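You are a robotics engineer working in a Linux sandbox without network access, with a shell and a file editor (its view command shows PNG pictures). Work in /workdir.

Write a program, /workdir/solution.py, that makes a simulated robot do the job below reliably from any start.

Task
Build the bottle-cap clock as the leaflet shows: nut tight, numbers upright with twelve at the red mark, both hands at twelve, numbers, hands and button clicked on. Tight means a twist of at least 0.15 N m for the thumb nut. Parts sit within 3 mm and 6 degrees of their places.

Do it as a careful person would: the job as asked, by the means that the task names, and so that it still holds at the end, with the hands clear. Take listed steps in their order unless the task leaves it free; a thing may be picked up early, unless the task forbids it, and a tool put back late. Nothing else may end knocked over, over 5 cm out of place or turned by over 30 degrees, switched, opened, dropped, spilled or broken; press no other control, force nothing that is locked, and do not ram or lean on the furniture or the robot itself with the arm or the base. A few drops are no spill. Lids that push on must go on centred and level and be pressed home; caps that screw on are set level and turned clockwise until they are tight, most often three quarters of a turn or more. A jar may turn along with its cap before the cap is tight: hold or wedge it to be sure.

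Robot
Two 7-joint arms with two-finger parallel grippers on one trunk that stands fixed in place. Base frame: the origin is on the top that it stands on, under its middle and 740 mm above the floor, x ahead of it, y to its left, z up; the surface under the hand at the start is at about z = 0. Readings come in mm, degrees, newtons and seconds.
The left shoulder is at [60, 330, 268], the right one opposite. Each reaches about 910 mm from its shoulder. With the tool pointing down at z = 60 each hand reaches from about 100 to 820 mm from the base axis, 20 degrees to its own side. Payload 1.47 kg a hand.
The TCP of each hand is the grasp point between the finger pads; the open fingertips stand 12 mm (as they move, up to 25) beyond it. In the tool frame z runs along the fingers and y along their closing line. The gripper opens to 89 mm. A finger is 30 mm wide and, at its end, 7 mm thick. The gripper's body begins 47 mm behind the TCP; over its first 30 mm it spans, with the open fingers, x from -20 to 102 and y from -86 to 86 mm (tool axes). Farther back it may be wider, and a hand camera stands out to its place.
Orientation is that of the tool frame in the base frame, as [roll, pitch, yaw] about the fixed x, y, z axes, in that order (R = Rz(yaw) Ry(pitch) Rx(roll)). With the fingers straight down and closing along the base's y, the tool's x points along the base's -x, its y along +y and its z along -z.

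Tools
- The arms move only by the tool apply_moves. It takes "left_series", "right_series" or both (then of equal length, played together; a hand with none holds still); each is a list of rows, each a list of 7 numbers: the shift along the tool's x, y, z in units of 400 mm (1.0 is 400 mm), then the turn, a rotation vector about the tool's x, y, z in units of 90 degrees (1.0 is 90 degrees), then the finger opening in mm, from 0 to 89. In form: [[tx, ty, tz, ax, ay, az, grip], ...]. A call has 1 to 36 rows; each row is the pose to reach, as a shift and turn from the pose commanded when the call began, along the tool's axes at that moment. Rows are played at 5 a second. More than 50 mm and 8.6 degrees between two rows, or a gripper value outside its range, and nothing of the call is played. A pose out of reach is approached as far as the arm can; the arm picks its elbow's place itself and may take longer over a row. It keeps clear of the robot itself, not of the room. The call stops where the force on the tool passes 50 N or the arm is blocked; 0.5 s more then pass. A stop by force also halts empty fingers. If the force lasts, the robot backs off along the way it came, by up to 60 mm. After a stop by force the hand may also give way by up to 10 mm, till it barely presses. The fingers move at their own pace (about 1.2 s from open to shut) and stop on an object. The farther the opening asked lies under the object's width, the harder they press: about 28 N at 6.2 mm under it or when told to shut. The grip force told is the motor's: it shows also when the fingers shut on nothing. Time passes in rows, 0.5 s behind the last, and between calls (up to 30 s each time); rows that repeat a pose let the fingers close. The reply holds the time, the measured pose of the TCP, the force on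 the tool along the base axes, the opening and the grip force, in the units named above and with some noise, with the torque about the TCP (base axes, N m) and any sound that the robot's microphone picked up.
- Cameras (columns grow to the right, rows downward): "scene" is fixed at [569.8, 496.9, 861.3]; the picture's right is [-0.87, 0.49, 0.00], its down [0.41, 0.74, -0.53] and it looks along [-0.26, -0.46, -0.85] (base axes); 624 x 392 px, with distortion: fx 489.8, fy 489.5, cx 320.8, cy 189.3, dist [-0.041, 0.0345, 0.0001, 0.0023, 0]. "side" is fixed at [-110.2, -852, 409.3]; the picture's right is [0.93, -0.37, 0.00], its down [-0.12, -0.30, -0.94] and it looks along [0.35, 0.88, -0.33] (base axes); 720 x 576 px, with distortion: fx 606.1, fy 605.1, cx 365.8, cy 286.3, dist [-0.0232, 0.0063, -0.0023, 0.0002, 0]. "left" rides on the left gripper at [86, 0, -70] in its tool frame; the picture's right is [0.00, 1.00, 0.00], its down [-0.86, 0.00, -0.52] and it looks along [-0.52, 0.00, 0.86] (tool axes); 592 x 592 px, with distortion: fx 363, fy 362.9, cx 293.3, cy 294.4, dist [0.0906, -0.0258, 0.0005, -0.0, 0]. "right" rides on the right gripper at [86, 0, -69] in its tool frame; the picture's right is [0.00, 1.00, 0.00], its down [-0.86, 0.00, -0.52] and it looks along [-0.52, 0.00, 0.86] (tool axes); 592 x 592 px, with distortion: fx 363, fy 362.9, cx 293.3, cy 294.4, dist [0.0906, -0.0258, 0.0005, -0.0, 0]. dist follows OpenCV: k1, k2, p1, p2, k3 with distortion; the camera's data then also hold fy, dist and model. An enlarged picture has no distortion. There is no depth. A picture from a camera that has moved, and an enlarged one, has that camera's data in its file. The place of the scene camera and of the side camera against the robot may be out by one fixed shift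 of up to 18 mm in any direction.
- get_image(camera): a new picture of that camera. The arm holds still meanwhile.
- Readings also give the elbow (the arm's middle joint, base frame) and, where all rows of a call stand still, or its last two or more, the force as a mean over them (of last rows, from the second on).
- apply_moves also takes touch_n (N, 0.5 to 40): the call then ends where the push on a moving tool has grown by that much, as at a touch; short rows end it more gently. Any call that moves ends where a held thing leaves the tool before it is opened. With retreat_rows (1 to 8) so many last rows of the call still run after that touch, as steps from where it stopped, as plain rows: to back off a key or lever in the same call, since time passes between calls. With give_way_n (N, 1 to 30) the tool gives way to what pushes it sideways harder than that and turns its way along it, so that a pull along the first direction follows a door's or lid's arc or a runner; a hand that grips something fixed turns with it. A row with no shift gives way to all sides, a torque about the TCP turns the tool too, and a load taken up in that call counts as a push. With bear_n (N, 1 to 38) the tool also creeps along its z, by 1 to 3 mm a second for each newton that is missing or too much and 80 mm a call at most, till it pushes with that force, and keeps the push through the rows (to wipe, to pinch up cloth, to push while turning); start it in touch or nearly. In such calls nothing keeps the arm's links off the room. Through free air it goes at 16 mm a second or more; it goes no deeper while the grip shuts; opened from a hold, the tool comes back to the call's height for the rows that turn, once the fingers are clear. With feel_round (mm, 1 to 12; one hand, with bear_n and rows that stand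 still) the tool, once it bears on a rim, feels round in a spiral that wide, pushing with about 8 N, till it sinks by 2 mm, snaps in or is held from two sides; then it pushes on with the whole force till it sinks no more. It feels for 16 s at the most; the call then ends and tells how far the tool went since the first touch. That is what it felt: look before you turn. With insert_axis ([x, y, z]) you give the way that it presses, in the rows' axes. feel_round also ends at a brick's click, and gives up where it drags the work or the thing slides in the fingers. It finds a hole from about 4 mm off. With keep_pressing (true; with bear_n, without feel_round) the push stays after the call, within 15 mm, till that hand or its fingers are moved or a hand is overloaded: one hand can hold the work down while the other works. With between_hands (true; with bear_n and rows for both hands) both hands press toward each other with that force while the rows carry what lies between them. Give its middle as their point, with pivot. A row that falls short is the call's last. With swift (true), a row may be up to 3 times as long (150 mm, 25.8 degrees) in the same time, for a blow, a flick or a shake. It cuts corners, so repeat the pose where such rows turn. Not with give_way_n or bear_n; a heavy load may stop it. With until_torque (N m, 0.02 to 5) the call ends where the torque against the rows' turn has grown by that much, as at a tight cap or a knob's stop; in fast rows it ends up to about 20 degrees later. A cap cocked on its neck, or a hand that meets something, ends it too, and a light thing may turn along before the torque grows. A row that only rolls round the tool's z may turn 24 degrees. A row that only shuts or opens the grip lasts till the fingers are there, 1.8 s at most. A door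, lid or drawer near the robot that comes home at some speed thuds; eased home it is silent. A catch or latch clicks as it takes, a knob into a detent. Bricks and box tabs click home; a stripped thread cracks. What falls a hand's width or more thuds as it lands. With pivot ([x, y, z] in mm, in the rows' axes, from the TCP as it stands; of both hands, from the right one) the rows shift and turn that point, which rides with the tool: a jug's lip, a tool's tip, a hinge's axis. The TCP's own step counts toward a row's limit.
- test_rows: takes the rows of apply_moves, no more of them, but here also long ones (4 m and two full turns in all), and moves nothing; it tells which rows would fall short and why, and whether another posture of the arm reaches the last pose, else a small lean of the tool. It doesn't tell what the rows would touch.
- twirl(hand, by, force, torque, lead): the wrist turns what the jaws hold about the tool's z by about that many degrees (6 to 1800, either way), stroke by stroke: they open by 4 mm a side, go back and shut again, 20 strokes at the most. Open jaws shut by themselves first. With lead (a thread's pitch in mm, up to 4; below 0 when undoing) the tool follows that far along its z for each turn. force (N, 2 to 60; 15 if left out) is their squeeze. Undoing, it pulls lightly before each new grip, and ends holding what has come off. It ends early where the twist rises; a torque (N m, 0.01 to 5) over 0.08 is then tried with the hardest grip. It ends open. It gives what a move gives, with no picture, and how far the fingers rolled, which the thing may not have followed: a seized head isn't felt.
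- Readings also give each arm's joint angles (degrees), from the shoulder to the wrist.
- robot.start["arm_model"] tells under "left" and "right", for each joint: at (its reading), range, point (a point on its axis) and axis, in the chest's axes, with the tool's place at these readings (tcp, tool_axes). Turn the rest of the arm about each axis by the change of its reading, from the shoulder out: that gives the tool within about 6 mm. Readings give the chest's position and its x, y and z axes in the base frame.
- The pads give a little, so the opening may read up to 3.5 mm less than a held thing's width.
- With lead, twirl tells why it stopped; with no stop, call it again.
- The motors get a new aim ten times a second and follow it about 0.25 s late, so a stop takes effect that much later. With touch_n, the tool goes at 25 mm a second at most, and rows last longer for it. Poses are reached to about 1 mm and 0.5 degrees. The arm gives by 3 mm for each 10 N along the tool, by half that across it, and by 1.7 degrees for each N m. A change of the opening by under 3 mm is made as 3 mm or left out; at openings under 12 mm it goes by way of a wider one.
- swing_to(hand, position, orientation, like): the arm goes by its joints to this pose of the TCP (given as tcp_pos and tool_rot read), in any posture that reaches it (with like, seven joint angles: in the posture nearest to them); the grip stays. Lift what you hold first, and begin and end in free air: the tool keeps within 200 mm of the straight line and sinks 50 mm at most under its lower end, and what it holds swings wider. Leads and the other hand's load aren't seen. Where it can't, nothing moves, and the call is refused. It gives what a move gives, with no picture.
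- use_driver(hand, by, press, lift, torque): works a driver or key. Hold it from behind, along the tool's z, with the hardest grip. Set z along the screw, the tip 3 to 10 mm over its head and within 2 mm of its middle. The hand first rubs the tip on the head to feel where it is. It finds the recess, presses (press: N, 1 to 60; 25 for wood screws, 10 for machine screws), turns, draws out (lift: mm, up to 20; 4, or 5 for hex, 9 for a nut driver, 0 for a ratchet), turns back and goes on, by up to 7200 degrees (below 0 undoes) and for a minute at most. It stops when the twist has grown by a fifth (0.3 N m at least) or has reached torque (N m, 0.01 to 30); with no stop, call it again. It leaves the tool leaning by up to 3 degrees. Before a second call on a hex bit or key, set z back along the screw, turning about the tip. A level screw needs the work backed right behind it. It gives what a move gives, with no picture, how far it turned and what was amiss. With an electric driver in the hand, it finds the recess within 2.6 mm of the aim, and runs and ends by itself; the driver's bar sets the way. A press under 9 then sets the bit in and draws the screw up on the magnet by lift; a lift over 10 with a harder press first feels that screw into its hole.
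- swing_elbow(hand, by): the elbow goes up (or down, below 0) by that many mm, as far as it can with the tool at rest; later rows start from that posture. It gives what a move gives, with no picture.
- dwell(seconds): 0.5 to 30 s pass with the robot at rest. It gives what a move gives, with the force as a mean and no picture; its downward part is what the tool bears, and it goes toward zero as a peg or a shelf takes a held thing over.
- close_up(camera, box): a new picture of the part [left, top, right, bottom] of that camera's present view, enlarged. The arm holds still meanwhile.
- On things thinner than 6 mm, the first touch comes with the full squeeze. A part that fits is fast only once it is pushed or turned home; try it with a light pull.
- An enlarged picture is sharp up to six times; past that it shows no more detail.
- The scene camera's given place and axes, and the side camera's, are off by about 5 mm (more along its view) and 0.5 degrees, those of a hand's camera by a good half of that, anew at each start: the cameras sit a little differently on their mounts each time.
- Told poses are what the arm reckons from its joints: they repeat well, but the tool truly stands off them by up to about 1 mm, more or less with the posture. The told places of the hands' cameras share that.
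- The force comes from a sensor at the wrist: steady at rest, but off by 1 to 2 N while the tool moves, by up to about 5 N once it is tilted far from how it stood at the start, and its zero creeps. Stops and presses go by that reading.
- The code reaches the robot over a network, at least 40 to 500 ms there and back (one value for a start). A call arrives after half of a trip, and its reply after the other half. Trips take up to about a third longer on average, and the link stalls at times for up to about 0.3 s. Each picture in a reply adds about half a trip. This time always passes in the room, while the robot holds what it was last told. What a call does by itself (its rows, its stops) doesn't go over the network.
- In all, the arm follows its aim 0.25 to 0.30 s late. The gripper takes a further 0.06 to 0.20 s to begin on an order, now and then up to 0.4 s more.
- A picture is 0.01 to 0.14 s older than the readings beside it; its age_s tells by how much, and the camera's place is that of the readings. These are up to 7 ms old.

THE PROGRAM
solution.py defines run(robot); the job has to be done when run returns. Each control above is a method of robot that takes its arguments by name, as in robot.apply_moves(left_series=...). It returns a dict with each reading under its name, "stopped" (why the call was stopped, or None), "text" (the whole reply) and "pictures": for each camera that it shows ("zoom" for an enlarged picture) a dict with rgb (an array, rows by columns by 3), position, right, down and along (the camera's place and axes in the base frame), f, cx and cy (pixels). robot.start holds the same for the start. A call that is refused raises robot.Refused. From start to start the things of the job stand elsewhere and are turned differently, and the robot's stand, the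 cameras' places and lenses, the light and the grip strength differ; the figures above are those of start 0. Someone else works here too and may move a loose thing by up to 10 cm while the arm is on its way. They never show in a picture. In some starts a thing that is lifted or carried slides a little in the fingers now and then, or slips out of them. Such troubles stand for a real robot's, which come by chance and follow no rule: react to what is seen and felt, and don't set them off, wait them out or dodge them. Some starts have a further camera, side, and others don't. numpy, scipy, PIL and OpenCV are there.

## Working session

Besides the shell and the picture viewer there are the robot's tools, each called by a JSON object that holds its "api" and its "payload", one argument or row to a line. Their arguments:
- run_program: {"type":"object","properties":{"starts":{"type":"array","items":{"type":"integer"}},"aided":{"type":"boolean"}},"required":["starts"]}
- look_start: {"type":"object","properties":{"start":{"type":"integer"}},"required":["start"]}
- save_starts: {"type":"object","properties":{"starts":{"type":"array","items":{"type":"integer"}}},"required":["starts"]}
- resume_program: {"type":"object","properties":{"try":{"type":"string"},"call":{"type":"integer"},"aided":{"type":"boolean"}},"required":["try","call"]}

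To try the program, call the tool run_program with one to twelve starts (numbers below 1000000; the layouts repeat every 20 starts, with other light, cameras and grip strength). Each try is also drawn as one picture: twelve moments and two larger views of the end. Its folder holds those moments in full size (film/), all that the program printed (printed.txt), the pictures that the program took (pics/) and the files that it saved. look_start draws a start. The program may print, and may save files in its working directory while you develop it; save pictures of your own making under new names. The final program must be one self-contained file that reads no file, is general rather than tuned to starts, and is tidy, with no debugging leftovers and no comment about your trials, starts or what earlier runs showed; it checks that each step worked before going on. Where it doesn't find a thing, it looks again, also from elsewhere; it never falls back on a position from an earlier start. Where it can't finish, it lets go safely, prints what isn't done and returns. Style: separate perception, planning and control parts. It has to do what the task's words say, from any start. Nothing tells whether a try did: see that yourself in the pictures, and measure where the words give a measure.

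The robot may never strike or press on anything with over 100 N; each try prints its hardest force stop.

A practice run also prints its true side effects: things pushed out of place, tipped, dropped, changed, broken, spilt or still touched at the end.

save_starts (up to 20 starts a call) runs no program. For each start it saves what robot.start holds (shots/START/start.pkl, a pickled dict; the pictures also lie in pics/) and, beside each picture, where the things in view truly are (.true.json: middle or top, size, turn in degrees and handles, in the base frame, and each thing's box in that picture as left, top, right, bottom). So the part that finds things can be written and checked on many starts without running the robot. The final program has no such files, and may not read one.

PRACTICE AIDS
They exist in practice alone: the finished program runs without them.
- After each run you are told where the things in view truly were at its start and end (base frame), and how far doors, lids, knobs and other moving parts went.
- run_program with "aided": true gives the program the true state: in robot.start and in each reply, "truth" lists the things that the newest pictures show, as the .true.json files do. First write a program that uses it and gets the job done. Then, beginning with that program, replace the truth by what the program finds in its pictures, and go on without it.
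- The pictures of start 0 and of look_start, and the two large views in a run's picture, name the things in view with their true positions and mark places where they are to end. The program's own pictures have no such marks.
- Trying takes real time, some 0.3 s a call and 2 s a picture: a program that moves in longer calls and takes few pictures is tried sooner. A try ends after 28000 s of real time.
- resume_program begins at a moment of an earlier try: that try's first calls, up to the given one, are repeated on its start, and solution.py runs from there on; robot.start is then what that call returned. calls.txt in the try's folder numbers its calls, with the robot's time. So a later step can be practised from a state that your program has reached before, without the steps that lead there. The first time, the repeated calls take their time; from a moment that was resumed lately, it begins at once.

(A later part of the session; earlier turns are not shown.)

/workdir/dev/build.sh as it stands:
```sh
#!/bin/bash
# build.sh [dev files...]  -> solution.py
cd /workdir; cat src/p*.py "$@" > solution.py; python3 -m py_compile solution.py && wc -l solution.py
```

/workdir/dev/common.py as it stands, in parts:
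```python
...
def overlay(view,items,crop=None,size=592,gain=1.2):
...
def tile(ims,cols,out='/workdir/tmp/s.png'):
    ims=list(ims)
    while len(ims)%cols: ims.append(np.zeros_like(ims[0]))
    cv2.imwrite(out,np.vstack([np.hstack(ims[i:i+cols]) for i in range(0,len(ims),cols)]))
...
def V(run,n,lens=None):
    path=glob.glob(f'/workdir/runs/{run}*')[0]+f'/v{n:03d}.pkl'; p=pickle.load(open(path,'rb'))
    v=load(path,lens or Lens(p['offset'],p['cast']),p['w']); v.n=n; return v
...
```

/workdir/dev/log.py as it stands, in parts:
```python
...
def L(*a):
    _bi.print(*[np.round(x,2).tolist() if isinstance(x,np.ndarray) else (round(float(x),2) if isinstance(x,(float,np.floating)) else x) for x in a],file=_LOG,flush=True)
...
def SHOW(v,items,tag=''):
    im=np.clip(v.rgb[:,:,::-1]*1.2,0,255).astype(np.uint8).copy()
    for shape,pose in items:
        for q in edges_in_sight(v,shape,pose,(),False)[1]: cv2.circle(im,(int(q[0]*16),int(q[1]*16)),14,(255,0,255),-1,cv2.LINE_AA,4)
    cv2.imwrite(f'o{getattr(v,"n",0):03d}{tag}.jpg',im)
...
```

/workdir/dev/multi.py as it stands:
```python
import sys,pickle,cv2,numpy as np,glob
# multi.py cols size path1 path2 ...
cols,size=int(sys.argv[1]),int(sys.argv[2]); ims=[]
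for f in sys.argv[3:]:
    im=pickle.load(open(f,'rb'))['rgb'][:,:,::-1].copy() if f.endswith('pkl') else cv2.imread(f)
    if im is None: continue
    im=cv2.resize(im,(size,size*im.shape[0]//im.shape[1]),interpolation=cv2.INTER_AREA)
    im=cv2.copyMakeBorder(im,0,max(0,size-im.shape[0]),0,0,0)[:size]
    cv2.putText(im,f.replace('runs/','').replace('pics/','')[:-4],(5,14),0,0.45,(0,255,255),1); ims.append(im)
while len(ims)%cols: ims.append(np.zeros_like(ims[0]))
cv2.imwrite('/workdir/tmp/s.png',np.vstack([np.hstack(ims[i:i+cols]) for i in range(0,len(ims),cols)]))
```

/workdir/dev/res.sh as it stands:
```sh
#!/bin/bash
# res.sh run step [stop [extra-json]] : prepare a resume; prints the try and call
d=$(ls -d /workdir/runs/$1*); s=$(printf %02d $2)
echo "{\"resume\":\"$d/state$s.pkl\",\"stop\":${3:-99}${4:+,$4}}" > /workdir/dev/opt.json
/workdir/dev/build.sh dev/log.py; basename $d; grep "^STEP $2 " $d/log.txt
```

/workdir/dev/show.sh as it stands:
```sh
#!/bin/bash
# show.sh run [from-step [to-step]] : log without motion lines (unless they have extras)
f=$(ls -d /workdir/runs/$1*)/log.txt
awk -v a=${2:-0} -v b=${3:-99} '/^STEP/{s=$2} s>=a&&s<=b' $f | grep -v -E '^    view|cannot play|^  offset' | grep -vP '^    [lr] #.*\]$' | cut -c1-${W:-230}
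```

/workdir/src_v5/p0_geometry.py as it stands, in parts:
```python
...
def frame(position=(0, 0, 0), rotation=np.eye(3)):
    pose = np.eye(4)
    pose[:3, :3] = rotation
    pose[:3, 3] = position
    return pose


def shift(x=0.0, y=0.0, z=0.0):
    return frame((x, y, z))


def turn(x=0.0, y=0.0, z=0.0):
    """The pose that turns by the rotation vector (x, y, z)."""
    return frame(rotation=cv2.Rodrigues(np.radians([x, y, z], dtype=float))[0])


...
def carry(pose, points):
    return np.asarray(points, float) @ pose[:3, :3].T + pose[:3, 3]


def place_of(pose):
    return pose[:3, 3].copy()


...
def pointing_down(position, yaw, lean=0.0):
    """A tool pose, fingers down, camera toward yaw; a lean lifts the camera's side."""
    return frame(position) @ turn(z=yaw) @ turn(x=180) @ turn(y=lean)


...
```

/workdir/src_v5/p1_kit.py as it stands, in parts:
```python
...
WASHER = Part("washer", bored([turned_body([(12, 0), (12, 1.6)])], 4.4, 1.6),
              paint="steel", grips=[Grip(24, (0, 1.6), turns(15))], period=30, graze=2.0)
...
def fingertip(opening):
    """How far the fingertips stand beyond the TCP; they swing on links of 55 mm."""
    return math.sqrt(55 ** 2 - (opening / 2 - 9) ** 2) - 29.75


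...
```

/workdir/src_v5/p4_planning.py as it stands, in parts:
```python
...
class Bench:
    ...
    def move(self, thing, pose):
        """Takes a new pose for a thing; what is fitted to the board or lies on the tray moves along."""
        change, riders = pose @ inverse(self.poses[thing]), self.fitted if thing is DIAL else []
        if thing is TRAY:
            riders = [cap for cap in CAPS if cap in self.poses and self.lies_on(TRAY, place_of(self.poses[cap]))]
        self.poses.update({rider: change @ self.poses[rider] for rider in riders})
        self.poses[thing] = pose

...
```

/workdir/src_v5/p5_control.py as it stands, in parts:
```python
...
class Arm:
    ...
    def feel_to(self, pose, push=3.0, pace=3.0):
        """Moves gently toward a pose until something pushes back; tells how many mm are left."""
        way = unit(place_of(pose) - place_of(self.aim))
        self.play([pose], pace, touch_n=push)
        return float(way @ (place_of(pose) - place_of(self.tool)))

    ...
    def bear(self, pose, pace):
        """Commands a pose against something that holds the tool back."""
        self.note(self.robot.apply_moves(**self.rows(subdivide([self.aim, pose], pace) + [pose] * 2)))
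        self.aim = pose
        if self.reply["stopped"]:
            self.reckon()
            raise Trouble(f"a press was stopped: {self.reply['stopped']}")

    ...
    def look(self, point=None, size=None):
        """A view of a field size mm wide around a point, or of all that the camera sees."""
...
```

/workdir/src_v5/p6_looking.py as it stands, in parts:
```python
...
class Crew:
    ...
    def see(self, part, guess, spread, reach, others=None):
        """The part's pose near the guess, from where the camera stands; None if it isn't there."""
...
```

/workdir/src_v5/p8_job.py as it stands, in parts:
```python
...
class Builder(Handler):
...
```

```bash
cd /workdir; head -90 runs/040_start94/log.txt | grep -v '^    view' | cut -c1-260 | tail -52
```

```text
    l #22 47.3 [379.5, 13.1, 229.7, -44.5, 0.2] w 88.9 F [0.2, 0.2, 0.4]
    l #25 52.5 [344.8, 40.0, 115.6, 75.2, 0.1] w 88.9 F [0.1, 0.0, 0.2]
    l #28 56.1 [339.8, 46.9, 115.3, 0.2, 0.1] w 88.9 F [0.2, -0.2, 0.2]
    l #31 60.1 [347.0, 53.4, 115.3, -89.7, 0.1] w 88.9 F [0.2, 0.0, 0.1]
    l #34 63.8 [353.6, 48.7, 115.9, -164.7, 0.1] w 88.9 F [0.3, 0.0, 0.3]
  lens [0.49, -3.02, -0.98, 0.02, 0.04, -0.03] [-0.03, 0.02]
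  agree cradle [6, 7, 8, 9, 10] [344.54, 50.56, 0.0, -0.17, 0.03] 0.87
    l #37 68.8 [180.6, 250.3, 103.7, -80.4, 15.0] w 88.9 F [0.2, 0.4, 0.5]
    l #40 72.9 [197.7, 317.1, 114.5, -5.4, 14.7] w 88.9 F [0.0, 0.4, 0.2]
    l #43 76.9 [192.8, 386.6, 103.7, 69.3, 15.1] w 88.9 F [0.0, -0.3, 0.0]
  near movement [11, 12, 13] [163.99, 324.62, -0.34, -28.78, 0.15] shown 0.82 cpu 7.22
  refine movement v [11, 12, 13] [164.04, 324.62, -0.36, -28.7, 0.0] d [0.04, 0.03, -0.02, 0.0, 0.0, 0.08] shown 0.81
    cannot play [163.79, 324.75, 68.27, -28.7, 150.0] left hand would fall short: row 12: the arm would meet the robot's body; short by 30.0 mm and 0.0 degrees; no clear posture reaches the last pose from here
  plan movement L grasp [169.1, 323.4, 46.1, -13.7, 30.0] to [349.5, 51.9, 58.5, 14.8, 30.0] part [344.54, 50.56, 12.0, -0.17, 0.03] room 8.0 hold [18.75, -0.0, 42.84] cpu 1.42
 > take movement
    l #50 92.0 [169.3, 323.7, 81.1, -13.3, 30.1] w 15.8 F [0.0, 1.2, 0.7]
  refine movement v [14] [164.69, 324.16, -0.03, -29.11, 0.0] d [0.79, -0.09, 0.34, 0.0, 0.0, -0.41] shown 0.85
    l #52 93.3 [170.0, 323.3, 66.5, -13.8, 30.1] w 15.8 F [-0.2, 1.1, 0.6]
    l #53 95.4 [170.0, 322.4, 46.3, -13.8, 30.1] w 15.8 F [-0.2, 1.4, 0.6]
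    l #54 97.0 [170.0, 322.5, 46.2, -14.1, 30.1] w 7.2 F [-0.1, 1.3, 0.5]
    l #55 97.9 [170.0, 322.5, 46.2, -14.1, 30.1] w 7.2 F [0.0, 1.3, 0.5] left hand out of reach, approached as far as the arm can: row 1 (row 1: the arm would meet the robot's body; short by 7.0 mm and 0.0 degrees)
PRINT Setback: the left arm fell short of its goal.
 > let_go
    l #56 99.0 [170.0, 322.5, 46.2, -14.1, 30.1] w 7.2 F [-0.2, 1.3, 0.4]
    cannot play [170.04, 322.66, 100.0, -14.1, 149.9] left hand would fall short: row 1: the arm would meet the robot's body; short by 13.0 mm and 0.0 degrees; no clear posture reaches the last pose from here
    cannot play [170.04, 322.66, 100.0, -2.58, 149.9] left hand would fall short: row 1: the arm would meet the robot's body; short by 13.0 mm and 3.0 degrees; another posture of the arm reaches the last pose)
    cannot play [170.04, 322.66, 100.0, 14.25, 149.9] left hand would fall short: row 1: the arm would meet the robot's body; short by 13.0 mm and 6.0 degrees; no clear posture reaches the last pose from here
    cannot play [170.04, 322.66, 100.0, 39.99, 149.9] left hand would fall short: row 1: the arm would meet the robot's body; short by 8.0 mm and 7.0 degrees; no clear posture reaches the last pose from here
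    cannot play [170.04, 322.66, 100.0, 76.0, 149.9] left hand would fall short: row 1: the arm would meet the robot's body; short by 4.0 mm and 8.0 degrees; another posture of the arm reaches the last pose)
    l #62 100.4 [170.0, 322.5, 46.2, -14.1, 30.1] w 7.2 F [-0.2, 1.3, 0.5] left hand out of reach, approached as far as the arm can: row 1 (row 1: the arm would meet the robot's body; short by 4.0 mm and 8.0 degrees)
    cannot play [170.0, 322.4, 81.3, -13.8, 149.9] left hand would fall short: row 1: the arm would meet the robot's body; short by 35.0 mm and 0.0 degrees; no clear posture reaches the last pose from here
    cannot play [215.41, 398.64, 81.64, -14.1, 149.9] left hand would fall short: row 1: the arm would meet the robot's body; short by 35.0 mm and 0.0 degrees; another posture of the arm reaches the last pose)
    cannot play [215.41, 398.64, 81.64, -14.1, 149.9] left hand would fall short: row 1: the arm would meet the robot's body; short by 35.0 mm and 0.0 degrees; another posture of the arm reaches the last pose)
    cannot play [215.41, 398.64, 81.64, -14.1, 149.9] left hand would fall short: row 1: the arm would meet the robot's body; short by 35.0 mm and 0.0 degrees; another posture of the arm reaches the last pose)
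    cannot play [215.41, 398.64, 81.64, -14.1, 149.9] left hand would fall short: row 1: the arm would meet the robot's body; short by 35.0 mm and 0.0 degrees; another posture of the arm reaches the last pose)
    cannot play [215.41, 398.64, 81.64, -14.1, 149.9] left hand would fall short: row 1: the arm would meet the robot's body; short by 35.0 mm and 0.0 degrees; another posture of the arm reaches the last pose)
    cannot play [215.41, 398.64, 81.64, -14.1, 149.9] left hand would fall short: row 1: the arm would meet the robot's body; short by 35.0 mm and 0.0 degrees; another posture of the arm reaches the last pose)
    cannot play [255.41, 258.64, 81.64, -14.1, 149.9] left hand would fall short: row 1: the arm would meet the robot's body; short by 35.0 mm and 0.0 degrees; another posture of the arm reaches the last pose)
    cannot play [255.41, 258.64, 81.64, -14.1, 149.9] left hand would fall short: row 1: the arm would meet the robot's body; short by 35.0 mm and 0.0 degrees; another posture of the arm reaches the last pose)
    cannot play [255.41, 258.64, 81.64, -14.1, 149.9] left hand would fall short: row 1: the arm would meet the robot's body; short by 35.0 mm and 0.0 degrees; another posture of the arm reaches the last pose)
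    cannot play [255.41, 258.64, 81.64, -14.1, 149.9] left hand would fall short: row 1: the arm would meet the robot's body; short by 35.0 mm and 0.0 degrees; another posture of the arm reaches the last pose)
    cannot play [255.41, 258.64, 81.64, -14.1, 149.9] left hand would fall short: row 1: the arm would meet the robot's body; short by 35.0 mm and 0.0 degrees; another posture of the arm reaches the last pose)
    cannot play [255.41, 258.64, 81.64, -14.1, 149.9] left hand would fall short: row 1: the arm would meet the robot's body; short by 35.0 mm and 0.0 degrees; another posture of the arm reaches the last pose)
    cannot play [215.41, 478.64, 81.64, -14.1, 149.9] left hand would fall short: row 1: the arm would meet the robot's body; short by 35.0 mm and 0.0 degrees; another posture of the arm reaches the last pose)
    cannot play [215.41, 478.64, 81.64, -14.1, 149.9] left hand would fall short: row 1: the arm would meet the robot's body; short by 35.0 mm and 0.0 degrees; another posture of the arm reaches the last pose)
    cannot play [215.41, 478.64, 81.64, -14.1, 149.9] left hand would fall short: row 1: the arm would meet the robot's body; short by 35.0 mm and 0.0 degrees; another posture of the arm reaches the last pose)
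    cannot play [215.41, 478.64, 81.64, -14.1, 149.9] left hand would fall short: row 1: the arm would meet the robot's body; short by 35.0 mm and 0.0 degrees; another posture of the arm reaches the last pose)
    cannot play [215.41, 478.64, 81.64, -14.1, 149.9] left hand would fall short: row 1: the arm would meet the robot's body; short by 35.0 mm and 0.0 degrees; another posture of the arm reaches the last pose)
    cannot play [215.41, 478.64, 81.64, -14.1, 149.9] left hand would fall short: row 1: the arm would meet the robot's body; short by 35.0 mm and 0.0 degrees; another posture of the arm reaches the last pose)
PRINT Setback: the left arm finds no place for the movement.
 > let_go
    l #82 104.4 [170.0, 322.5, 46.2, -14.1, 30.1] w 7.2 F [-0.1, 1.3, 0.5]
```

```bash
cd /workdir && W=200 dev/show.sh 040_start82 2 4 | head -70
```

```text
STEP 2 board after call 62 real 71
 > search board
  large board [326.24, 285.56, 35.0, 1.37, 0.0]
  agree dial [18, 19] [325.9, 283.95, 35.03, 1.31, 0.1] 0.78
  plan board L grasp [286.5, 212.0, 65.8, -28.7, 0.0] to [305.9, -71.0, 59.2, -29.5, 0.0] part [346.31, 0.35, 28.33, 0.48, 0.05] room 8.0 hold [0.0, -82.0, 30.81] cpu 0.7
 > measure_shaft
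  agree cradle [22] [345.76, 0.51, 0.11, 0.38, 0.09] 0.83
  agree shaft [20, 21] [345.33, 0.26, 12.56, 0.73, 0.77] 0.72
 > take board
  agree dial [23] [325.37, 284.18, 35.97, 1.31, 0.0] 0.82
  refine board v [23] [325.37, 284.18, 35.97, 1.31, 0.0] d [-0.52, 0.25, 0.94, 0.0, 0.0, -0.0] shown 0.82
 > insert board
 > check_load
  held board v 24 [343.66, 1.07, 99.21, 2.18, 0.38] tool d [0.08, -0.09, 0.9, 0.28, -0.13, -1.77] shown 0.5
PRINT Setback: the board does not sit in the fingers as it was taken.
 > let_go
 > set_down
    l #93 181.8 [286.9, 211.6, 69.9, -28.6, 0.3] w 25.2 F [0.1, 0.0, -1.8] stopped in row 12 (left hand): TOUCH
 > search board
  large board [322.56, 285.55, 35.0, 4.53, 0.0]
  agree dial [26, 27] [322.81, 285.83, 35.28, 4.54, 0.11] 0.78
  plan board L grasp [287.6, 211.8, 66.1, -25.5, 0.0] to [305.3, -70.9, 58.9, -29.6, 0.1] part [345.85, 0.43, 28.11, 0.38, 0.09] room 8.0 hold [0.0, -82.0, 30.81] cpu 0.35
 > take board
  agree dial [28] [322.1, 286.17, 35.8, 4.54, 0.0] 0.81
  refine board v [28] [322.1, 286.17, 35.8, 4.54, 0.0] d [-0.68, 0.4, 0.52, 0.0, 0.0, 0.01] shown 0.81
 > insert board
 > check_load
  held board v 29 [345.14, 1.25, 99.79, 0.74, 0.73] tool d [0.07, -0.39, -0.36, -0.36, -1.08, -0.39] shown 0.86
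    l #122 235.7 [304.4, -71.3, 59.8, -30.1, 1.1] w 25.2 F [-0.2, 0.2, -1.9] stopped in row 30 (left hand): TOUCH
 > confirm board
  agree dial [30] [345.99, 0.34, 28.82, 0.4, 0.17] 0.82
  refine board v [30] [345.99, 0.34, 28.82, 0.4, 0.17] d [0.21, -0.03, -0.79, -0.17, -0.1, 0.16] shown 0.82
STEP 3 take_stock after call 125 real 123
  lens [0.81, -0.36, 1.05, -0.07, 0.29, -0.38] [-0.0, -0.06]
  agree dial [31, 32, 33, 34, 35] [346.22, -0.07, 28.0, 0.17, 0.03] 0.84
 > read_caps
  lens [-1.14, -1.45, 8.12, -0.28, -0.21, 0.15] [-0.04, 0.0]
  agree dial [37, 38, 39, 40, 41] [345.75, 0.01, 28.0, -0.01, 0.09] 0.87
  tray [235.38, -274.6, 0.0, 16.07, 0.0] {4: [207.0, -363.0, 23.0, 46.0], 12: [228.0, -250.0, 23.0, 36.0], 11: [192.0, -313.0, 23.0, 21.0], 6: [292.0, -285.0, 23.0, 11.0], 1: [257.0, -349.0, 23.0, 26.
 > locate washer [406.85, -291.92, 12.0]
  near washer [43, 44, 45] None shown False cpu 1.12
 > locate washer [411.11, -167.39, 12.0]
  near washer [46, 47, 48] [411.31, -168.89, 21.47, 11.96, 179.59] shown 0.87 cpu 1.67
  refine washer v [46, 47, 48] [411.3, -168.89, 19.88, 12.22, 0.0] d [0.0, 0.0, 0.01, 0.0, 0.0, 0.26] shown 0.87
 > locate nut [480.2, -227.28, 12.0]
  near nut [49, 50, 51] [477.42, -227.51, 19.04, -16.44, 179.18] shown 0.95 cpu 1.92
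  refine nut v [49, 50, 51] [477.4, -227.52, 10.02, -15.9, 0.0] d [0.08, 0.07, -0.02, 0.0, 0.0, 0.55] shown 0.93
 > locate hour hand [406.74, -292.36, 12.0]
  near hour hand [52, 53, 54] [409.26, -277.89, 10.03, -104.08, 0.3] shown 0.96 cpu 3.99
  refine hour hand v [52, 53, 54] [409.28, -277.9, 10.02, -104.11, 0.0] d [0.01, 0.02, -0.01, 0.0, 0.0, -0.03] shown 0.95
STEP 4 washer after call 200 real 202
  plan washer R grasp [411.3, -168.9, 42.8, 27.2, 0.0] to [345.8, 0.0, 60.0, 45.0, 0.1] part [345.78, 0.05, 37.0, 29.99, 0.09] room 8.0 hold [-0.0, -0.0, 22.97] cpu 0.55
 > measure_shaft
  agree dial [57] [345.89, 0.07, 28.08, -0.01, 0.07] 0.88
  agree shaft [55, 56] [344.36, 0.19, 10.67, 0.31, 0.91] 0.7
 > take washer
  refine washer v [58] [411.24, -168.75, 20.02, 12.24, 0.0] d [-0.03, 0.15, 0.14, 0.0, 0.0, 0.02] shown 0.95
 > insert washer
INJECT washer at [434.77, -146.09, 53.72]
PRINT Setback: INJECTED drop.
 > let_go
 > search washer
 > locate washer [438.16, -158.24, 12.0]
  near washer [60, 61, 62] [437.72, -158.85, 9.76, 8.64, 0.93] shown 0.91 cpu 1.71
  refine washer v [60, 61, 62] [437.71, -158.85, 9.77, 6.08, 0.0] d [-0.01, -0.0, 0.0, 0.0, 0.0, -2.56] shown 0.9
  plan washer R grasp [437.7, -158.9, 34.2, 21.1, 0.0] to [345.1, 0.3, 61.5, 45.0, 0.1] part [345.07, 0.31, 37.08, 29.99, 0.07] room 8.0 hold [0.0, -0.0, 24.47] cpu 4.19
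 > take washer
  refine washer v [63] [437.79, -158.8, 10.08, 6.09, 0.0] d [0.09, 0.04, 0.31, 0.0, 0.0, 0.01] shown 0.87
    r #246 458.0 [438.0, -158.7, 35.0, 20.8, 0.3] w 32.0 F [-0.2, 0.2, 0.3] stopped in row 7 (right hand): TOUCH
PRINT Setback: the washer is not in the fingers; they read 16.0 mm.
```

```bash
cd /workdir && W=190 dev/show.sh 040_start91 19 | grep -v 'agree\|lens' | head -40;  W=190 dev/show.sh 040_start95 4 | grep -v 'agree\|lens' | head -50; grep -n -A12 'refine washer v \[63\]' runs/040_start82/log.txt | cut -c1-160
```

```text
STEP 19 minute hand after call 738 real 707
  plan minute hand R grasp [429.0, -164.1, 37.0, -3.2, 0.0] to [344.2, 99.9, 83.9, 0.3, 0.1] part [344.16, 99.95, 56.21, 0.29, 0.1] room 8.0 hold [0.0, -0.0, 27.73] cpu 0.25
 > take minute hand
  refine minute hand v [159] [429.29, -164.13, 9.81, -3.07, 0.0] d [0.29, -0.05, 0.49, 0.0, 0.0, 0.08] shown 0.97
 > insert minute hand
INJECT minute hand at [445.02, -55.29, 51.86]
PRINT Setback: INJECTED drop.
 > let_go
 > search minute hand
 > locate minute hand [448.75, -38.73, 4.0]
  near minute hand [161, 162, 163] [429.04, -40.32, 9.74, 6.47, 172.73] shown 0.93 cpu 10.48
 > put_aside minute hand [429.04, -40.32, 9.74]
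  plan minute hand NONE cpu 0.68
  plan minute hand NONE cpu 3.55
  plan minute hand NONE cpu 0.69
  plan minute hand NONE cpu 0.69
  plan minute hand NONE cpu 7.76
PRINT Setback: no grasp of the minute hand is clear.
 > let_go
 > search minute hand
 > locate minute hand [449.24, -38.47, 4.0]
  near minute hand [165, 166, 167] [428.99, -40.26, 9.92, 6.58, 172.11] shown 0.86 cpu 11.09
 > put_aside minute hand [428.99, -40.26, 9.92]
  plan minute hand NONE cpu 0.7
  plan minute hand NONE cpu 3.67
  plan minute hand NONE cpu 0.69
  plan minute hand NONE cpu 0.69
  plan minute hand NONE cpu 8.16
PRINT Setback: no grasp of the minute hand is clear.
 > let_go
 > search minute hand
 > locate minute hand [449.08, -38.5, 4.0]
  near minute hand [169, 170, 171] [429.01, -40.39, 9.63, 6.57, 172.02] shown 0.87 cpu 11.53
 > put_aside minute hand [429.01, -40.39, 9.63]
  plan minute hand NONE cpu 0.72
  plan minute hand NONE cpu 3.75
  plan minute hand NONE cpu 0.72
  plan minute hand NONE cpu 0.72
  plan minute hand NONE cpu 8.58
PRINT Setback: no grasp of the minute hand is clear.
STEP 4 washer after call 192 real 216
  plan washer R grasp [430.0, -82.8, 42.7, 33.1, 0.0] to [345.3, 100.2, 60.0, 59.6, 0.2] part [345.39, 100.28, 37.0, -150.4, 0.16] room 8.0 hold [0.0, -0.0, 22.97] cpu 0.58
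 > measure_shaft
 > take washer
  refine washer v [60] [429.65, -82.75, 19.47, -178.89, 0.0] d [0.39, -0.06, -0.3, 0.0, 0.0, -2.03] shown 0.95
 > insert washer
INJECT washer at [393.84, 19.8, 57.79]
PRINT Setback: INJECTED drop.
 > let_go
 > search washer
 > locate washer [498.01, -230.94, 22.0]
  near washer [62, 63, 64] None shown False cpu 1.26
 > locate washer [496.8, -230.04, 22.0]
  near washer [66, 67, 68] None shown False cpu 1.24
 > locate washer [497.91, -235.69, 22.0]
  near washer [70, 71, 72] None shown False cpu 1.24
 > locate washer [393.36, -591.68, 4.0]
  near washer [73, 74, 75] None shown False cpu 1.02
 > locate washer [193.31, -780.05, 4.0]
  near washer [80, 81, 82] None shown False cpu 1.07
 > locate washer [-38.42, -333.51, 4.0]
  near washer [83, 84, 85] None shown False cpu 1.1
 > locate washer [-41.45, 328.35, 4.0]
  near washer [86, 87, 88] None shown False cpu 1.12
 > locate washer [566.04, -657.99, 4.0]
  near washer [93, 94, 95] None shown False cpu 1.02
 > locate washer [214.15, -695.93, 4.0]
  near washer [96, 97, 98] None shown False cpu 1.0
 > locate washer [494.79, -239.6, 22.0]
  near washer [99, 100, 101] None shown False cpu 1.2
PRINT Giving up: the washer is nowhere to be seen.
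 > let_go
PRINT Not fitted: washer, nut, cap 12, cap 3, cap 6, cap 9, cap 1, cap 4, cap 7, cap 10, cap 2, cap 5, cap 8, cap 11, hour hand, minute hand, button.
real 374.28 calls 385 views 101
267:  refine washer v [63] [437.79, -158.8, 10.08, 6.09, 0.0] d [0.09, 0.04, 0.31, 0.0, 0.0, 0.01] shown 0.87
268-    r #245 455.5 [437.8, -158.8, 44.5, 20.8, 0.3] w 32.0 F [-0.1, 0.3, -0.1]
269-    r #246 458.0 [438.0, -158.7, 35.0, 20.8, 0.3] w 32.0 F [-0.2, 0.2, 0.3] stopped in row 7 (right hand): TOUCH
270-    r #247 459.6 [438.7, -158.1, 36.9, 20.8, 0.4] w 16.0 F [-0.3, 0.7, 3.8]
271-PRINT Setback: the washer is not in the fingers; they read 16.0 mm.
272- > let_go
273-    r #248 461.0 [438.7, -158.1, 36.9, 20.8, 0.4] w 16.0 F [-0.4, 0.8, 3.9]
274-    r #249 462.6 [438.5, -158.2, 37.0, 20.8, 0.2] w 20.0 F [0.0, 0.4, 0.0]
275-    r #251 464.8 [438.7, -158.5, 85.2, 20.8, 0.3] w 20.0 F [0.0, 0.5, -0.4]
276-    r #253 467.7 [438.7, -158.1, 259.1, 21.3, 0.3] w 20.0 F [-0.4, 0.4, -0.2]
277-    r #254 468.9 [424.5, -165.0, 279.9, 24.5, 0.1] w 20.0 F [-0.3, 0.3, -0.1]
278-    r #255 470.2 [424.5, -165.0, 279.9, 24.4, 0.2] w 20.0 F [-0.2, 0.3, 0.2]
279- > search washer
```

```bash
cd /workdir && cat > tmp/b.py <<'E'
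exec(open('/workdir/dev/common.py').read())
ims=[]
v=V('040_start91',161); ims.append(overlay(v,[],None,480))
v=V('040_start91',160); ims.append(overlay(v,[],None,480))
v=V('040_start95',61); ims.append(overlay(v,[],None,480))
ims.append(overlay(v,[],(np.array([399,12,38.]),110),480))
v=V('040_start95',65); ims.append(overlay(v,[],(np.array([399,12,38.]),110),480))
v=V('040_start82',63); ims.append(overlay(v,[],None,480))
tile(ims,3)
E
python3 tmp/b.py
```

```text
(no output)
```

View /workdir/tmp/s.png

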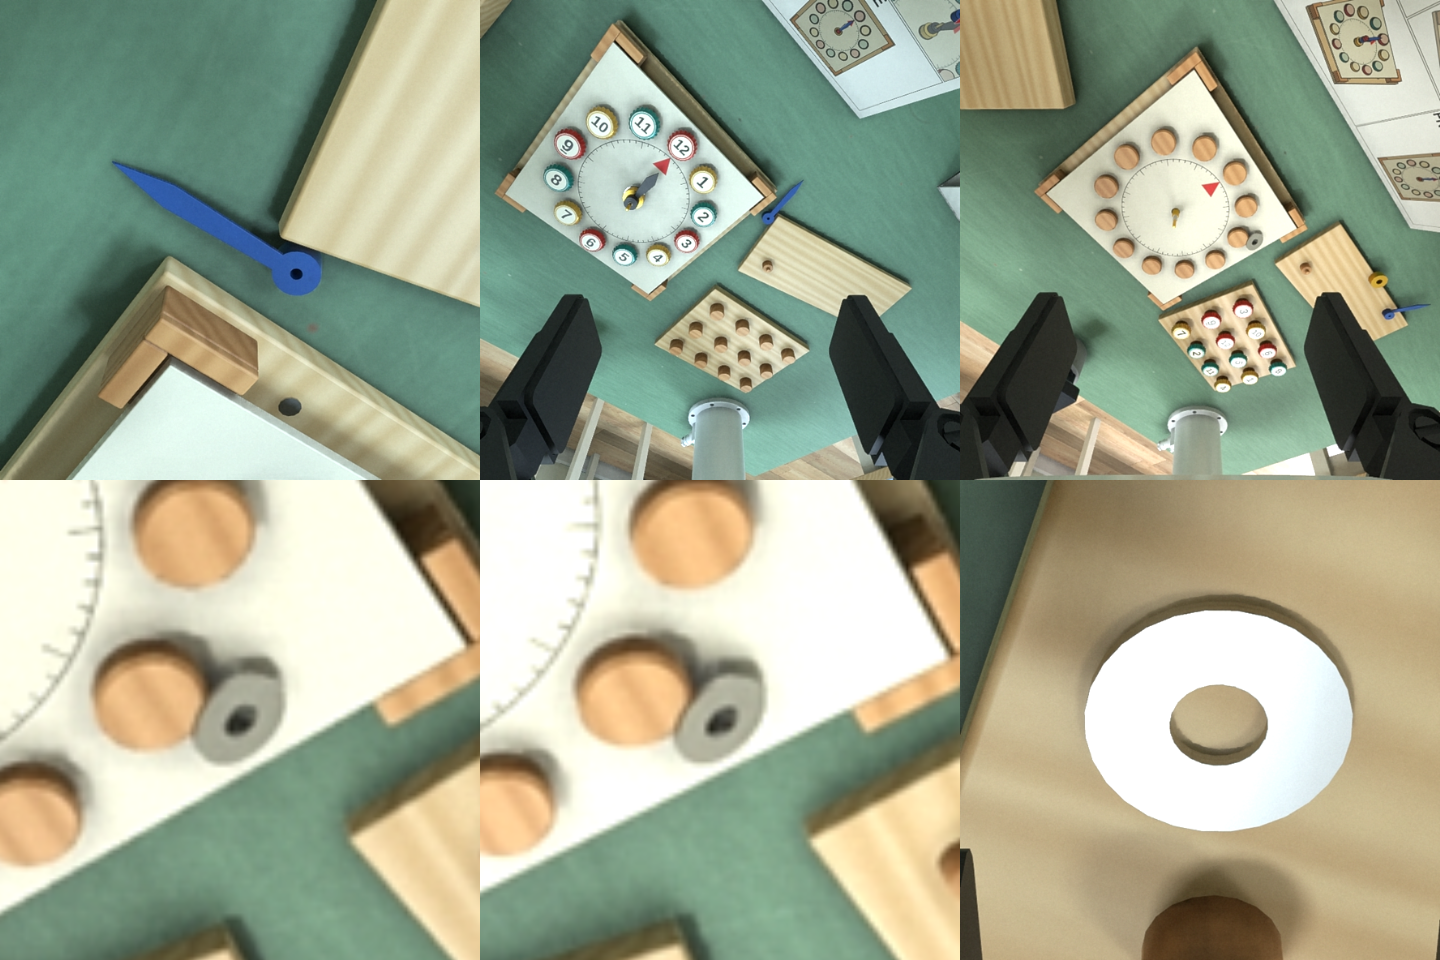

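```bash
cd /workdir && grep -A8 '> take washer' runs/040_start91/log.txt | cut -c1-150 | head -12; cat > dev/exp_washer.py <<'E'

def _exp(self):
    arm,bench=self.arm,self.bench
    pose=frame((437.8,-158.8,10.0))@turn(z=6)
    for force,opening,lean in _OPT['cases']:
        tool=pointing_down(place_of(pose),21,lean)
        tip=fingertip(24)
        aside=0 if lean==0 else 13
        tool=tool@shift(x=aside,z=-tip)
        tool=shift(z=pose[2,3]-carry(tool,[(x,0,tip) for x in (-15,15)])[:,2].min())@tool
        arm.opening=28
        arm.move(shift(z=35)@tool)
        seen=self.see(WASHER,pose,(3,3,0.3,0,0,3),3,[])
        if seen is None: L('lost'); return
        tool=frame((place_of(seen)-place_of(pose))*(1,1,0))@tool; pose=frame((*seen[:2,3],10.0))
        arm.move(shift(z=6)@tool)
        arm.feel_to(shift(z=-3)@tool,2.0,pace=1.5)
        touch=arm.aim
        if force: arm.bear(shift(z=-force/2.5)@arm.aim,1.0)
        arm.opening=opening; arm.bear(arm.aim,1.0); arm.bear(arm.aim,1.0)
        w=arm.width
        arm.bear(shift(z=8)@touch,1.0)
        L('CASE',force,opening,lean,'closed',w,'lifted',arm.width)
        v=arm.look(place_of(pose),50); SHOW(v,[])
        arm.bear(shift(z=0.3)@touch,1.0)
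        arm.opening=30; arm.bear(arm.aim,1.0)
        arm.move(shift(z=20)@touch)
Builder.steps=lambda self: iter([lambda:_exp(self)])
E
dev/res.sh 040_start82 4 5 '"sync":"right","cases":[[0,23,0],[5,23,0],[10,23,0],[20,23,0],[10,21,0],[20,21,0],[20,16,0],[10,23,20],[20,22,20]]'; dev/build.sh dev/log.py dev/exp_washer.py; sed -n 262,268p runs/040_start82/log.txt | cut -c1-120
```

```text
 > take washer
    r #187 325.6 [382.5, -94.6, 77.9, 35.9, 0.1] w 31.7 F [-0.1, -0.3, -0.1]
    view 56 r #188
  refine washer v [56] [382.06, -94.79, 19.81, -9.13, 0.0] d [-0.18, -0.12, 0.14, 0.0, 0.0, 0.12] shown 0.95
    r #189 326.8 [382.7, -95.4, 52.7, 35.9, 0.1] w 31.7 F [-0.6, 0.0, -0.2]
    r #190 328.8 [382.1, -94.9, 43.3, 35.9, 0.1] w 31.7 F [-0.4, 0.3, -0.4]
    r #191 330.7 [382.0, -95.0, 43.1, 35.9, 0.1] w 22.4 F [-0.5, 0.2, -0.2]
    r #192 331.9 [382.0, -95.0, 56.7, 35.9, 0.1] w 22.4 F [-0.3, -0.1, -0.6]
 > insert washer
2787 solution.py
040_start82
STEP 4 washer after call 200 real 202
2815 solution.py
  refine washer v [60, 61, 62] [437.71, -158.85, 9.77, 6.08, 0.0] d [-0.01, -0.0, 0.0, 0.0, 0.0, -2.56] shown 0.9
  plan washer R grasp [437.7, -158.9, 34.2, 21.1, 0.0] to [345.1, 0.3, 61.5, 45.0, 0.1] part [345.07, 0.31, 37.08, 29.99
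 > take washer
    r #243 453.6 [437.6, -158.8, 69.1, 20.9, 0.3] w 32.0 F [-0.3, 0.6, -0.2]
    view 63 r #244
  refine washer v [63] [437.79, -158.8, 10.08, 6.09, 0.0] d [0.09, 0.04, 0.31, 0.0, 0.0, 0.01] shown 0.87
    r #245 455.5 [437.8, -158.8, 44.5, 20.8, 0.3] w 32.0 F [-0.1, 0.3, -0.1]
```

{"api": "resume_program", "payload": {
  "try": "040_start82",
  "call": 244
}}

```text
start 82: the program ran to its end; ended at 670 s after 129 calls; force stops 0; side effects: none; picture: runs/041_start82/film.png
truly, at the start (base frame, mm): clock movement middle [140.0, 148.0, 29.0], turned 24.0 degrees; clock face board middle [326.0, 283.0, 42.0], turned -89.0 degrees; steel washer middle [411.0, -169.0, 21.0], turned -89.0 degrees; number cap middle [164.0, -215.0, 26.0], turned -62.0 degrees; number cap middle [178.0, -265.0, 26.0], turned -99.0 degrees; number cap middle [193.0, -315.0, 26.0], turned -69.0 degrees; number cap middle [207.0, -365.0, 26.0], turned -44.0 degrees; number cap middle [214.0, -201.0, 26.0], turned -84.0 degrees; number cap middle [228.0, -251.0, 26.0], turned -56.0 degrees; number cap middle [243.0, -301.0, 26.0], turned -106.0 degrees; number cap middle [257.0, -351.0, 26.0], turned -66.0 degrees; number cap middle [264.0, -186.0, 26.0], turned -89.0 degrees; number cap middle [278.0, -236.0, 26.0], turned -50.0 degrees; number cap middle [293.0, -286.0, 26.0], turned -80.0 degrees; number cap middle [307.0, -336.0, 26.0], turned -39.0 degrees; thumb nut middle [477.0, -228.0, 15.0], turned 104.0 degrees
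truly, at the end (base frame, mm): clock movement middle [357.0, 0.0, 41.0], turned -90.0 degrees; clock face board middle [346.0, -1.0, 35.0], turned -90.0 degrees; steel washer middle [443.0, -161.0, 11.0], turned -94.0 degrees; number cap middle [164.0, -215.0, 26.0], turned -62.0 degrees; number cap middle [178.0, -265.0, 26.0], turned -99.0 degrees; number cap middle [193.0, -315.0, 26.0], turned -69.0 degrees; number cap middle [207.0, -365.0, 26.0], turned -44.0 degrees; number cap middle [214.0, -201.0, 26.0], turned -84.0 degrees; number cap middle [228.0, -251.0, 26.0], turned -56.0 degrees; number cap middle [243.0, -301.0, 26.0], turned -106.0 degrees; number cap middle [257.0, -351.0, 26.0], turned -66.0 degrees; number cap middle [264.0, -186.0, 26.0], turned -89.0 degrees; number cap middle [278.0, -236.0, 26.0], turned -50.0 degrees; number cap middle [293.0, -286.0, 26.0], turned -80.0 degrees; number cap middle [307.0, -336.0, 26.0], turned -39.0 degrees; thumb nut middle [481.0, -228.0, 15.0], turned 104.0 degrees
Setback: a press was stopped: stopped in row 3 (right hand): the held thing left the tool; the commanded pose is now the measured one.
Setback: a press was stopped: stopped in row 3 (right hand): the held thing left the tool; the commanded pose is now the measured one.
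Not fitted: washer, nut, cap 12, cap 3, cap 6, cap 9, cap 1, cap 4, cap 7, cap 10, cap 2, cap 5, cap 8, cap 11, hour hand, minute hand, button.
```

```bash
cd /workdir && grep -E 'CASE|PRINT|^    r #|refine' runs/041*/log.txt | cut -c1-150 | head -75 | grep -v 'w 2[89].[0-9] F \[-\?0.[0-9], -\?0.[0-9], -\?0.[0-9]\]$'; grep CASE runs/041*/log.txt
```

```text
    r #201 455.5 [437.7, -158.8, 69.3, 20.8, 0.3] w 32.0 F [-0.3, 0.5, -0.2]
  refine washer v [1] [437.77, -158.82, 10.21, 5.94, 0.0] d [-0.03, -0.01, 0.21, 0.0, 0.0, -0.06] shown 0.85
    r #205 460.6 [438.1, -158.8, 35.0, 21.3, 0.2] w 28.1 F [0.0, 0.1, 0.4] stopped in row 6 (right hand): TOUCH
    r #206 462.2 [438.2, -158.7, 35.5, 21.3, 0.2] w 22.9 F [-0.1, 0.5, 1.2]
    r #207 463.7 [438.2, -158.8, 35.5, 21.3, 0.2] w 23.2 F [0.2, 0.4, 1.3]
    r #208 466.8 [437.6, -158.9, 43.2, 21.3, 0.2] w 23.2 F [-0.1, 0.6, -0.4]
CASE 0 23 0 closed 23.2 lifted 23.2
    r #210 470.1 [437.8, -159.1, 35.7, 21.3, 0.2] w 23.2 F [-0.2, 0.4, -0.1]
    r #211 471.8 [437.8, -159.1, 35.7, 20.8, 0.2] w 30.1 F [-0.2, 0.3, -0.1]
    r #212 473.1 [437.7, -159.0, 55.3, 20.8, 0.2] w 30.1 F [-0.2, 0.3, -0.4]
    r #213 474.4 [437.9, -159.4, 70.0, 21.0, 0.2] w 27.2 F [-0.3, 0.4, 0.0]
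  refine washer v [3] [437.65, -158.86, 10.17, -0.04, 0.0] d [-0.12, -0.04, 0.17, 0.0, 0.0, -0.04] shown 0.84
    r #215 476.2 [437.8, -158.9, 41.3, 21.0, 0.2] w 27.2 F [-0.2, 0.5, -0.1]
    r #216 478.4 [438.0, -158.7, 35.2, 21.0, 0.2] w 27.2 F [-0.3, 0.2, 0.2] stopped in row 7 (right hand): TOUCH
    r #217 480.1 [438.0, -158.7, 35.1, 21.0, 0.1] w 27.2 F [-2.3, -0.2, 4.8]
    r #218 482.5 [438.5, -158.3, 35.3, 20.9, 0.1] w 22.9 F [-0.1, 0.6, 3.5]
    r #219 484.0 [438.5, -158.2, 35.3, 20.9, 0.1] w 23.2 F [-0.3, 0.3, 4.3]
    r #220 487.2 [437.7, -159.3, 42.7, 20.9, 0.0] w 23.2 F [-0.1, 0.4, -0.2]
CASE 5 23 0 closed 23.2 lifted 23.2
    r #222 490.6 [437.7, -158.7, 35.8, 20.9, 0.0] w 23.2 F [-0.1, 0.4, 0.0]
    r #223 492.3 [437.8, -158.7, 35.8, 20.9, 0.0] w 30.4 F [-0.1, 0.3, -0.2]
    r #224 493.6 [437.7, -158.8, 55.3, 20.9, 0.0] w 30.4 F [-0.3, 0.3, -0.1]
    r #225 494.8 [437.4, -158.6, 69.8, 20.9, 0.0] w 27.2 F [-0.1, 0.3, 0.0]
  refine washer v [5] [438.03, -157.41, 10.24, 0.0, 0.0] d [0.39, 1.45, 0.24, 0.0, 0.0, 0.0] shown 0.82
    r #227 496.6 [437.8, -157.3, 41.5, 20.9, 0.0] w 27.2 F [0.0, 0.3, 0.0]
    r #228 498.8 [438.3, -157.3, 35.3, 20.9, 0.0] w 27.2 F [-0.2, 0.2, 0.3] stopped in row 7 (right hand): TOUCH
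    r #229 500.9 [438.3, -157.2, 35.2, 20.9, 0.0] w 27.2 F [-4.4, -1.6, 9.8]
    r #230 502.6 [439.5, -156.7, 35.4, 21.3, 0.1] w 21.2 F [-2.5, -0.5, 9.1]
    r #231 504.1 [439.5, -156.7, 35.4, 21.3, 0.1] w 21.2 F [-2.3, -0.4, 9.1]
    r #232 507.7 [438.2, -157.5, 42.6, 21.4, 0.1] w 23.9 F [-0.1, 0.3, -0.2]
CASE 10 23 0 closed 21.2 lifted 23.9
    r #234 511.1 [437.3, -157.3, 35.4, 21.4, 0.1] w 23.9 F [-0.2, 0.6, -0.2]
    r #235 513.0 [437.4, -157.3, 35.5, 21.4, 0.1] w 30.1 F [-0.2, 0.4, -0.2]
    r #236 514.2 [437.6, -157.2, 55.6, 21.4, 0.2] w 30.1 F [-0.1, 0.2, -0.2]
    r #237 515.5 [437.7, -157.7, 70.3, 21.2, 0.1] w 27.2 F [-0.2, 0.2, -0.1]
  refine washer v [7] [438.17, -157.12, 10.12, 0.02, 0.0] d [0.13, 0.29, 0.12, 0.0, 0.0, 0.02] shown 0.84
    r #239 517.3 [437.8, -157.1, 41.2, 21.2, 0.1] w 27.2 F [-0.2, 0.2, -0.2]
    r #240 519.5 [438.1, -157.0, 35.2, 21.2, 0.0] w 26.8 F [-0.1, 0.2, 0.5] stopped in row 7 (right hand): TOUCH
    r #241 522.5 [438.2, -156.7, 35.0, 21.2, 0.1] w 27.5 F [-8.2, -3.3, 19.4]
    r #242 524.2 [439.4, -156.5, 35.4, 21.2, 0.1] w 21.6 F [-6.1, -2.7, 18.6]
    r #243 525.7 [439.4, -156.5, 35.4, 21.2, 0.1] w 21.6 F [-6.1, -2.9, 18.5]
    r #244 530.3 [438.2, -156.7, 43.0, 21.2, 0.4] w 23.9 F [-0.3, 0.4, 0.0]
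CASE 20 23 0 closed 21.6 lifted 23.9
    r #246 533.7 [438.0, -156.6, 36.2, 21.2, 0.4] w 23.9 F [-0.1, 0.1, -0.2]
    r #247 535.4 [438.1, -156.5, 35.0, 21.2, 0.3] w 30.1 F [0.1, 0.2, 0.3]
    r #248 536.7 [438.4, -157.4, 55.3, 21.2, 0.3] w 30.1 F [-0.1, 0.4, 0.1]
    r #249 537.9 [437.8, -157.1, 69.6, 21.2, 0.1] w 27.2 F [-0.3, 0.4, -0.2]
  refine washer v [9] [437.97, -156.94, 10.13, -0.0, 0.0] d [-0.2, 0.18, 0.13, 0.0, 0.0, -0.0] shown 0.84
    r #251 539.8 [437.6, -156.7, 41.4, 21.2, 0.1] w 27.2 F [-0.5, 0.5, -0.1]
    r #252 542.0 [437.9, -156.6, 35.2, 21.2, 0.1] w 27.2 F [-0.1, 0.4, 0.3] stopped in row 7 (right hand): TOUCH
    r #253 544.1 [438.0, -156.4, 35.1, 20.9, 0.0] w 27.2 F [-4.0, -1.3, 9.7]
    r #254 545.7 [439.3, -155.7, 36.0, 20.9, 0.2] w 20.9 F [-2.4, -0.3, 10.3]
    r #255 547.2 [439.6, -155.6, 36.1, 20.9, 0.3] w 20.9 F [-1.9, -0.6, 10.4]
    r #256 550.9 [438.1, -156.9, 43.3, 20.9, 0.0] w 19.3 F [-0.2, 0.5, -0.1]
CASE 10 21 0 closed 20.9 lifted 19.3
    r #258 554.3 [438.3, -156.7, 36.7, 20.9, 0.0] w 19.3 F [0.6, 0.4, 2.6]
    r #259 556.1 [438.3, -156.9, 35.9, 20.9, 0.1] w 30.4 F [-0.1, 0.3, -0.1]
    r #260 557.4 [437.4, -156.6, 55.0, 20.9, 0.1] w 30.4 F [-0.1, 0.5, 0.3]
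    r #261 558.7 [437.8, -157.3, 70.1, 20.9, 0.1] w 27.2 F [-0.1, 0.3, -0.1]
  refine washer v [11] [437.51, -155.87, 10.19, -0.07, 0.0] d [-0.46, 1.07, 0.19, 0.0, 0.0, -0.07] shown 0.83
    r #263 560.5 [437.1, -155.2, 41.6, 20.9, 0.0] w 27.2 F [-0.1, 0.3, 0.2]
    r #264 562.7 [437.9, -155.6, 35.3, 20.9, 0.0] w 27.2 F [-0.3, 0.4, 0.3] stopped in row 7 (right hand): TOUCH
    r #265 565.8 [438.0, -155.5, 35.1, 20.9, 0.1] w 28.1 F [-8.2, -3.4, 19.3]
    r #266 567.7 [440.0, -154.2, 36.2, 20.7, 0.3] w 20.0 F [-5.3, -1.6, 19.6]
    r #267 569.1 [440.4, -154.2, 36.3, 20.8, 0.3] w 19.6 F [-4.6, -1.8, 19.2]
    r #268 573.8 [437.6, -155.6, 42.8, 20.9, 0.3] w 21.2 F [-0.1, 0.2, 0.1]
CASE 20 21 0 closed 19.6 lifted 21.2
    r #270 577.2 [437.8, -155.5, 36.4, 20.9, 0.3] w 21.2 F [-0.3, 0.1, 2.4]
    r #271 579.0 [437.9, -155.7, 35.6, 20.9, 0.3] w 30.4 F [-0.1, 0.2, 0.0]
    r #272 580.3 [437.4, -155.3, 55.5, 20.9, 0.2] w 30.4 F [-0.1, 0.2, -0.1]
    r #273 581.6 [437.9, -156.2, 70.0, 20.9, 0.2] w 27.2 F [-0.3, 0.4, 0.1]
  refine washer v [13] [438.08, -155.95, 10.07, 0.08, 0.0] d [0.57, -0.08, 0.07, 0.0, 0.0, 0.08] shown 0.83
    r #275 583.4 [438.2, -155.6, 40.9, 20.9, 0.1] w 27.2 F [-0.3, 0.1, -0.1]
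CASE 0 23 0 closed 23.2 lifted 23.2
CASE 5 23 0 closed 23.2 lifted 23.2
CASE 10 23 0 closed 21.2 lifted 23.9
CASE 20 23 0 closed 21.6 lifted 23.9
CASE 10 21 0 closed 20.9 lifted 19.3
CASE 20 21 0 closed 19.6 lifted 21.2
CASE 0 23 0 closed 22.9 lifted 22.3
CASE 5 23 0 closed 23.2 lifted 22.9
```

```bash
cd /workdir && cd runs/041* && python3 ../../dev/multi.py 4 360 o002.jpg o004.jpg o006.jpg o008.jpg o010.jpg o012.jpg o015.jpg o017.jpg; ls o*.jpg | tr '\n' ' '; grep -E 'view|CASE' log.txt | tr '\n' ' ' | cut -c1-900
```

```text
o001.jpg o002.jpg o003.jpg o004.jpg o005.jpg o006.jpg o007.jpg o008.jpg o009.jpg o010.jpg o011.jpg o012.jpg o013.jpg o014.jpg o015.jpg o016.jpg o017.jpg o018.jpg o019.jpg     view 1 r #203 CASE 0 23 0 closed 23.2 lifted 23.2     view 2 r #209     view 3 r #214 CASE 5 23 0 closed 23.2 lifted 23.2     view 4 r #221     view 5 r #226 CASE 10 23 0 closed 21.2 lifted 23.9     view 6 r #233     view 7 r #238 CASE 20 23 0 closed 21.6 lifted 23.9     view 8 r #245     view 9 r #250 CASE 10 21 0 closed 20.9 lifted 19.3     view 10 r #257     view 11 r #262 CASE 20 21 0 closed 19.6 lifted 21.2     view 12 r #269     view 13 r #274     view 14 r #288 CASE 0 23 0 closed 22.9 lifted 22.3     view 15 r #294     view 16 r #299 CASE 5 23 0 closed 23.2 lifted 22.9     view 17 r #306     view 18 r #311     view 19 r #325 real 211.65 calls 329 views 19 
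```

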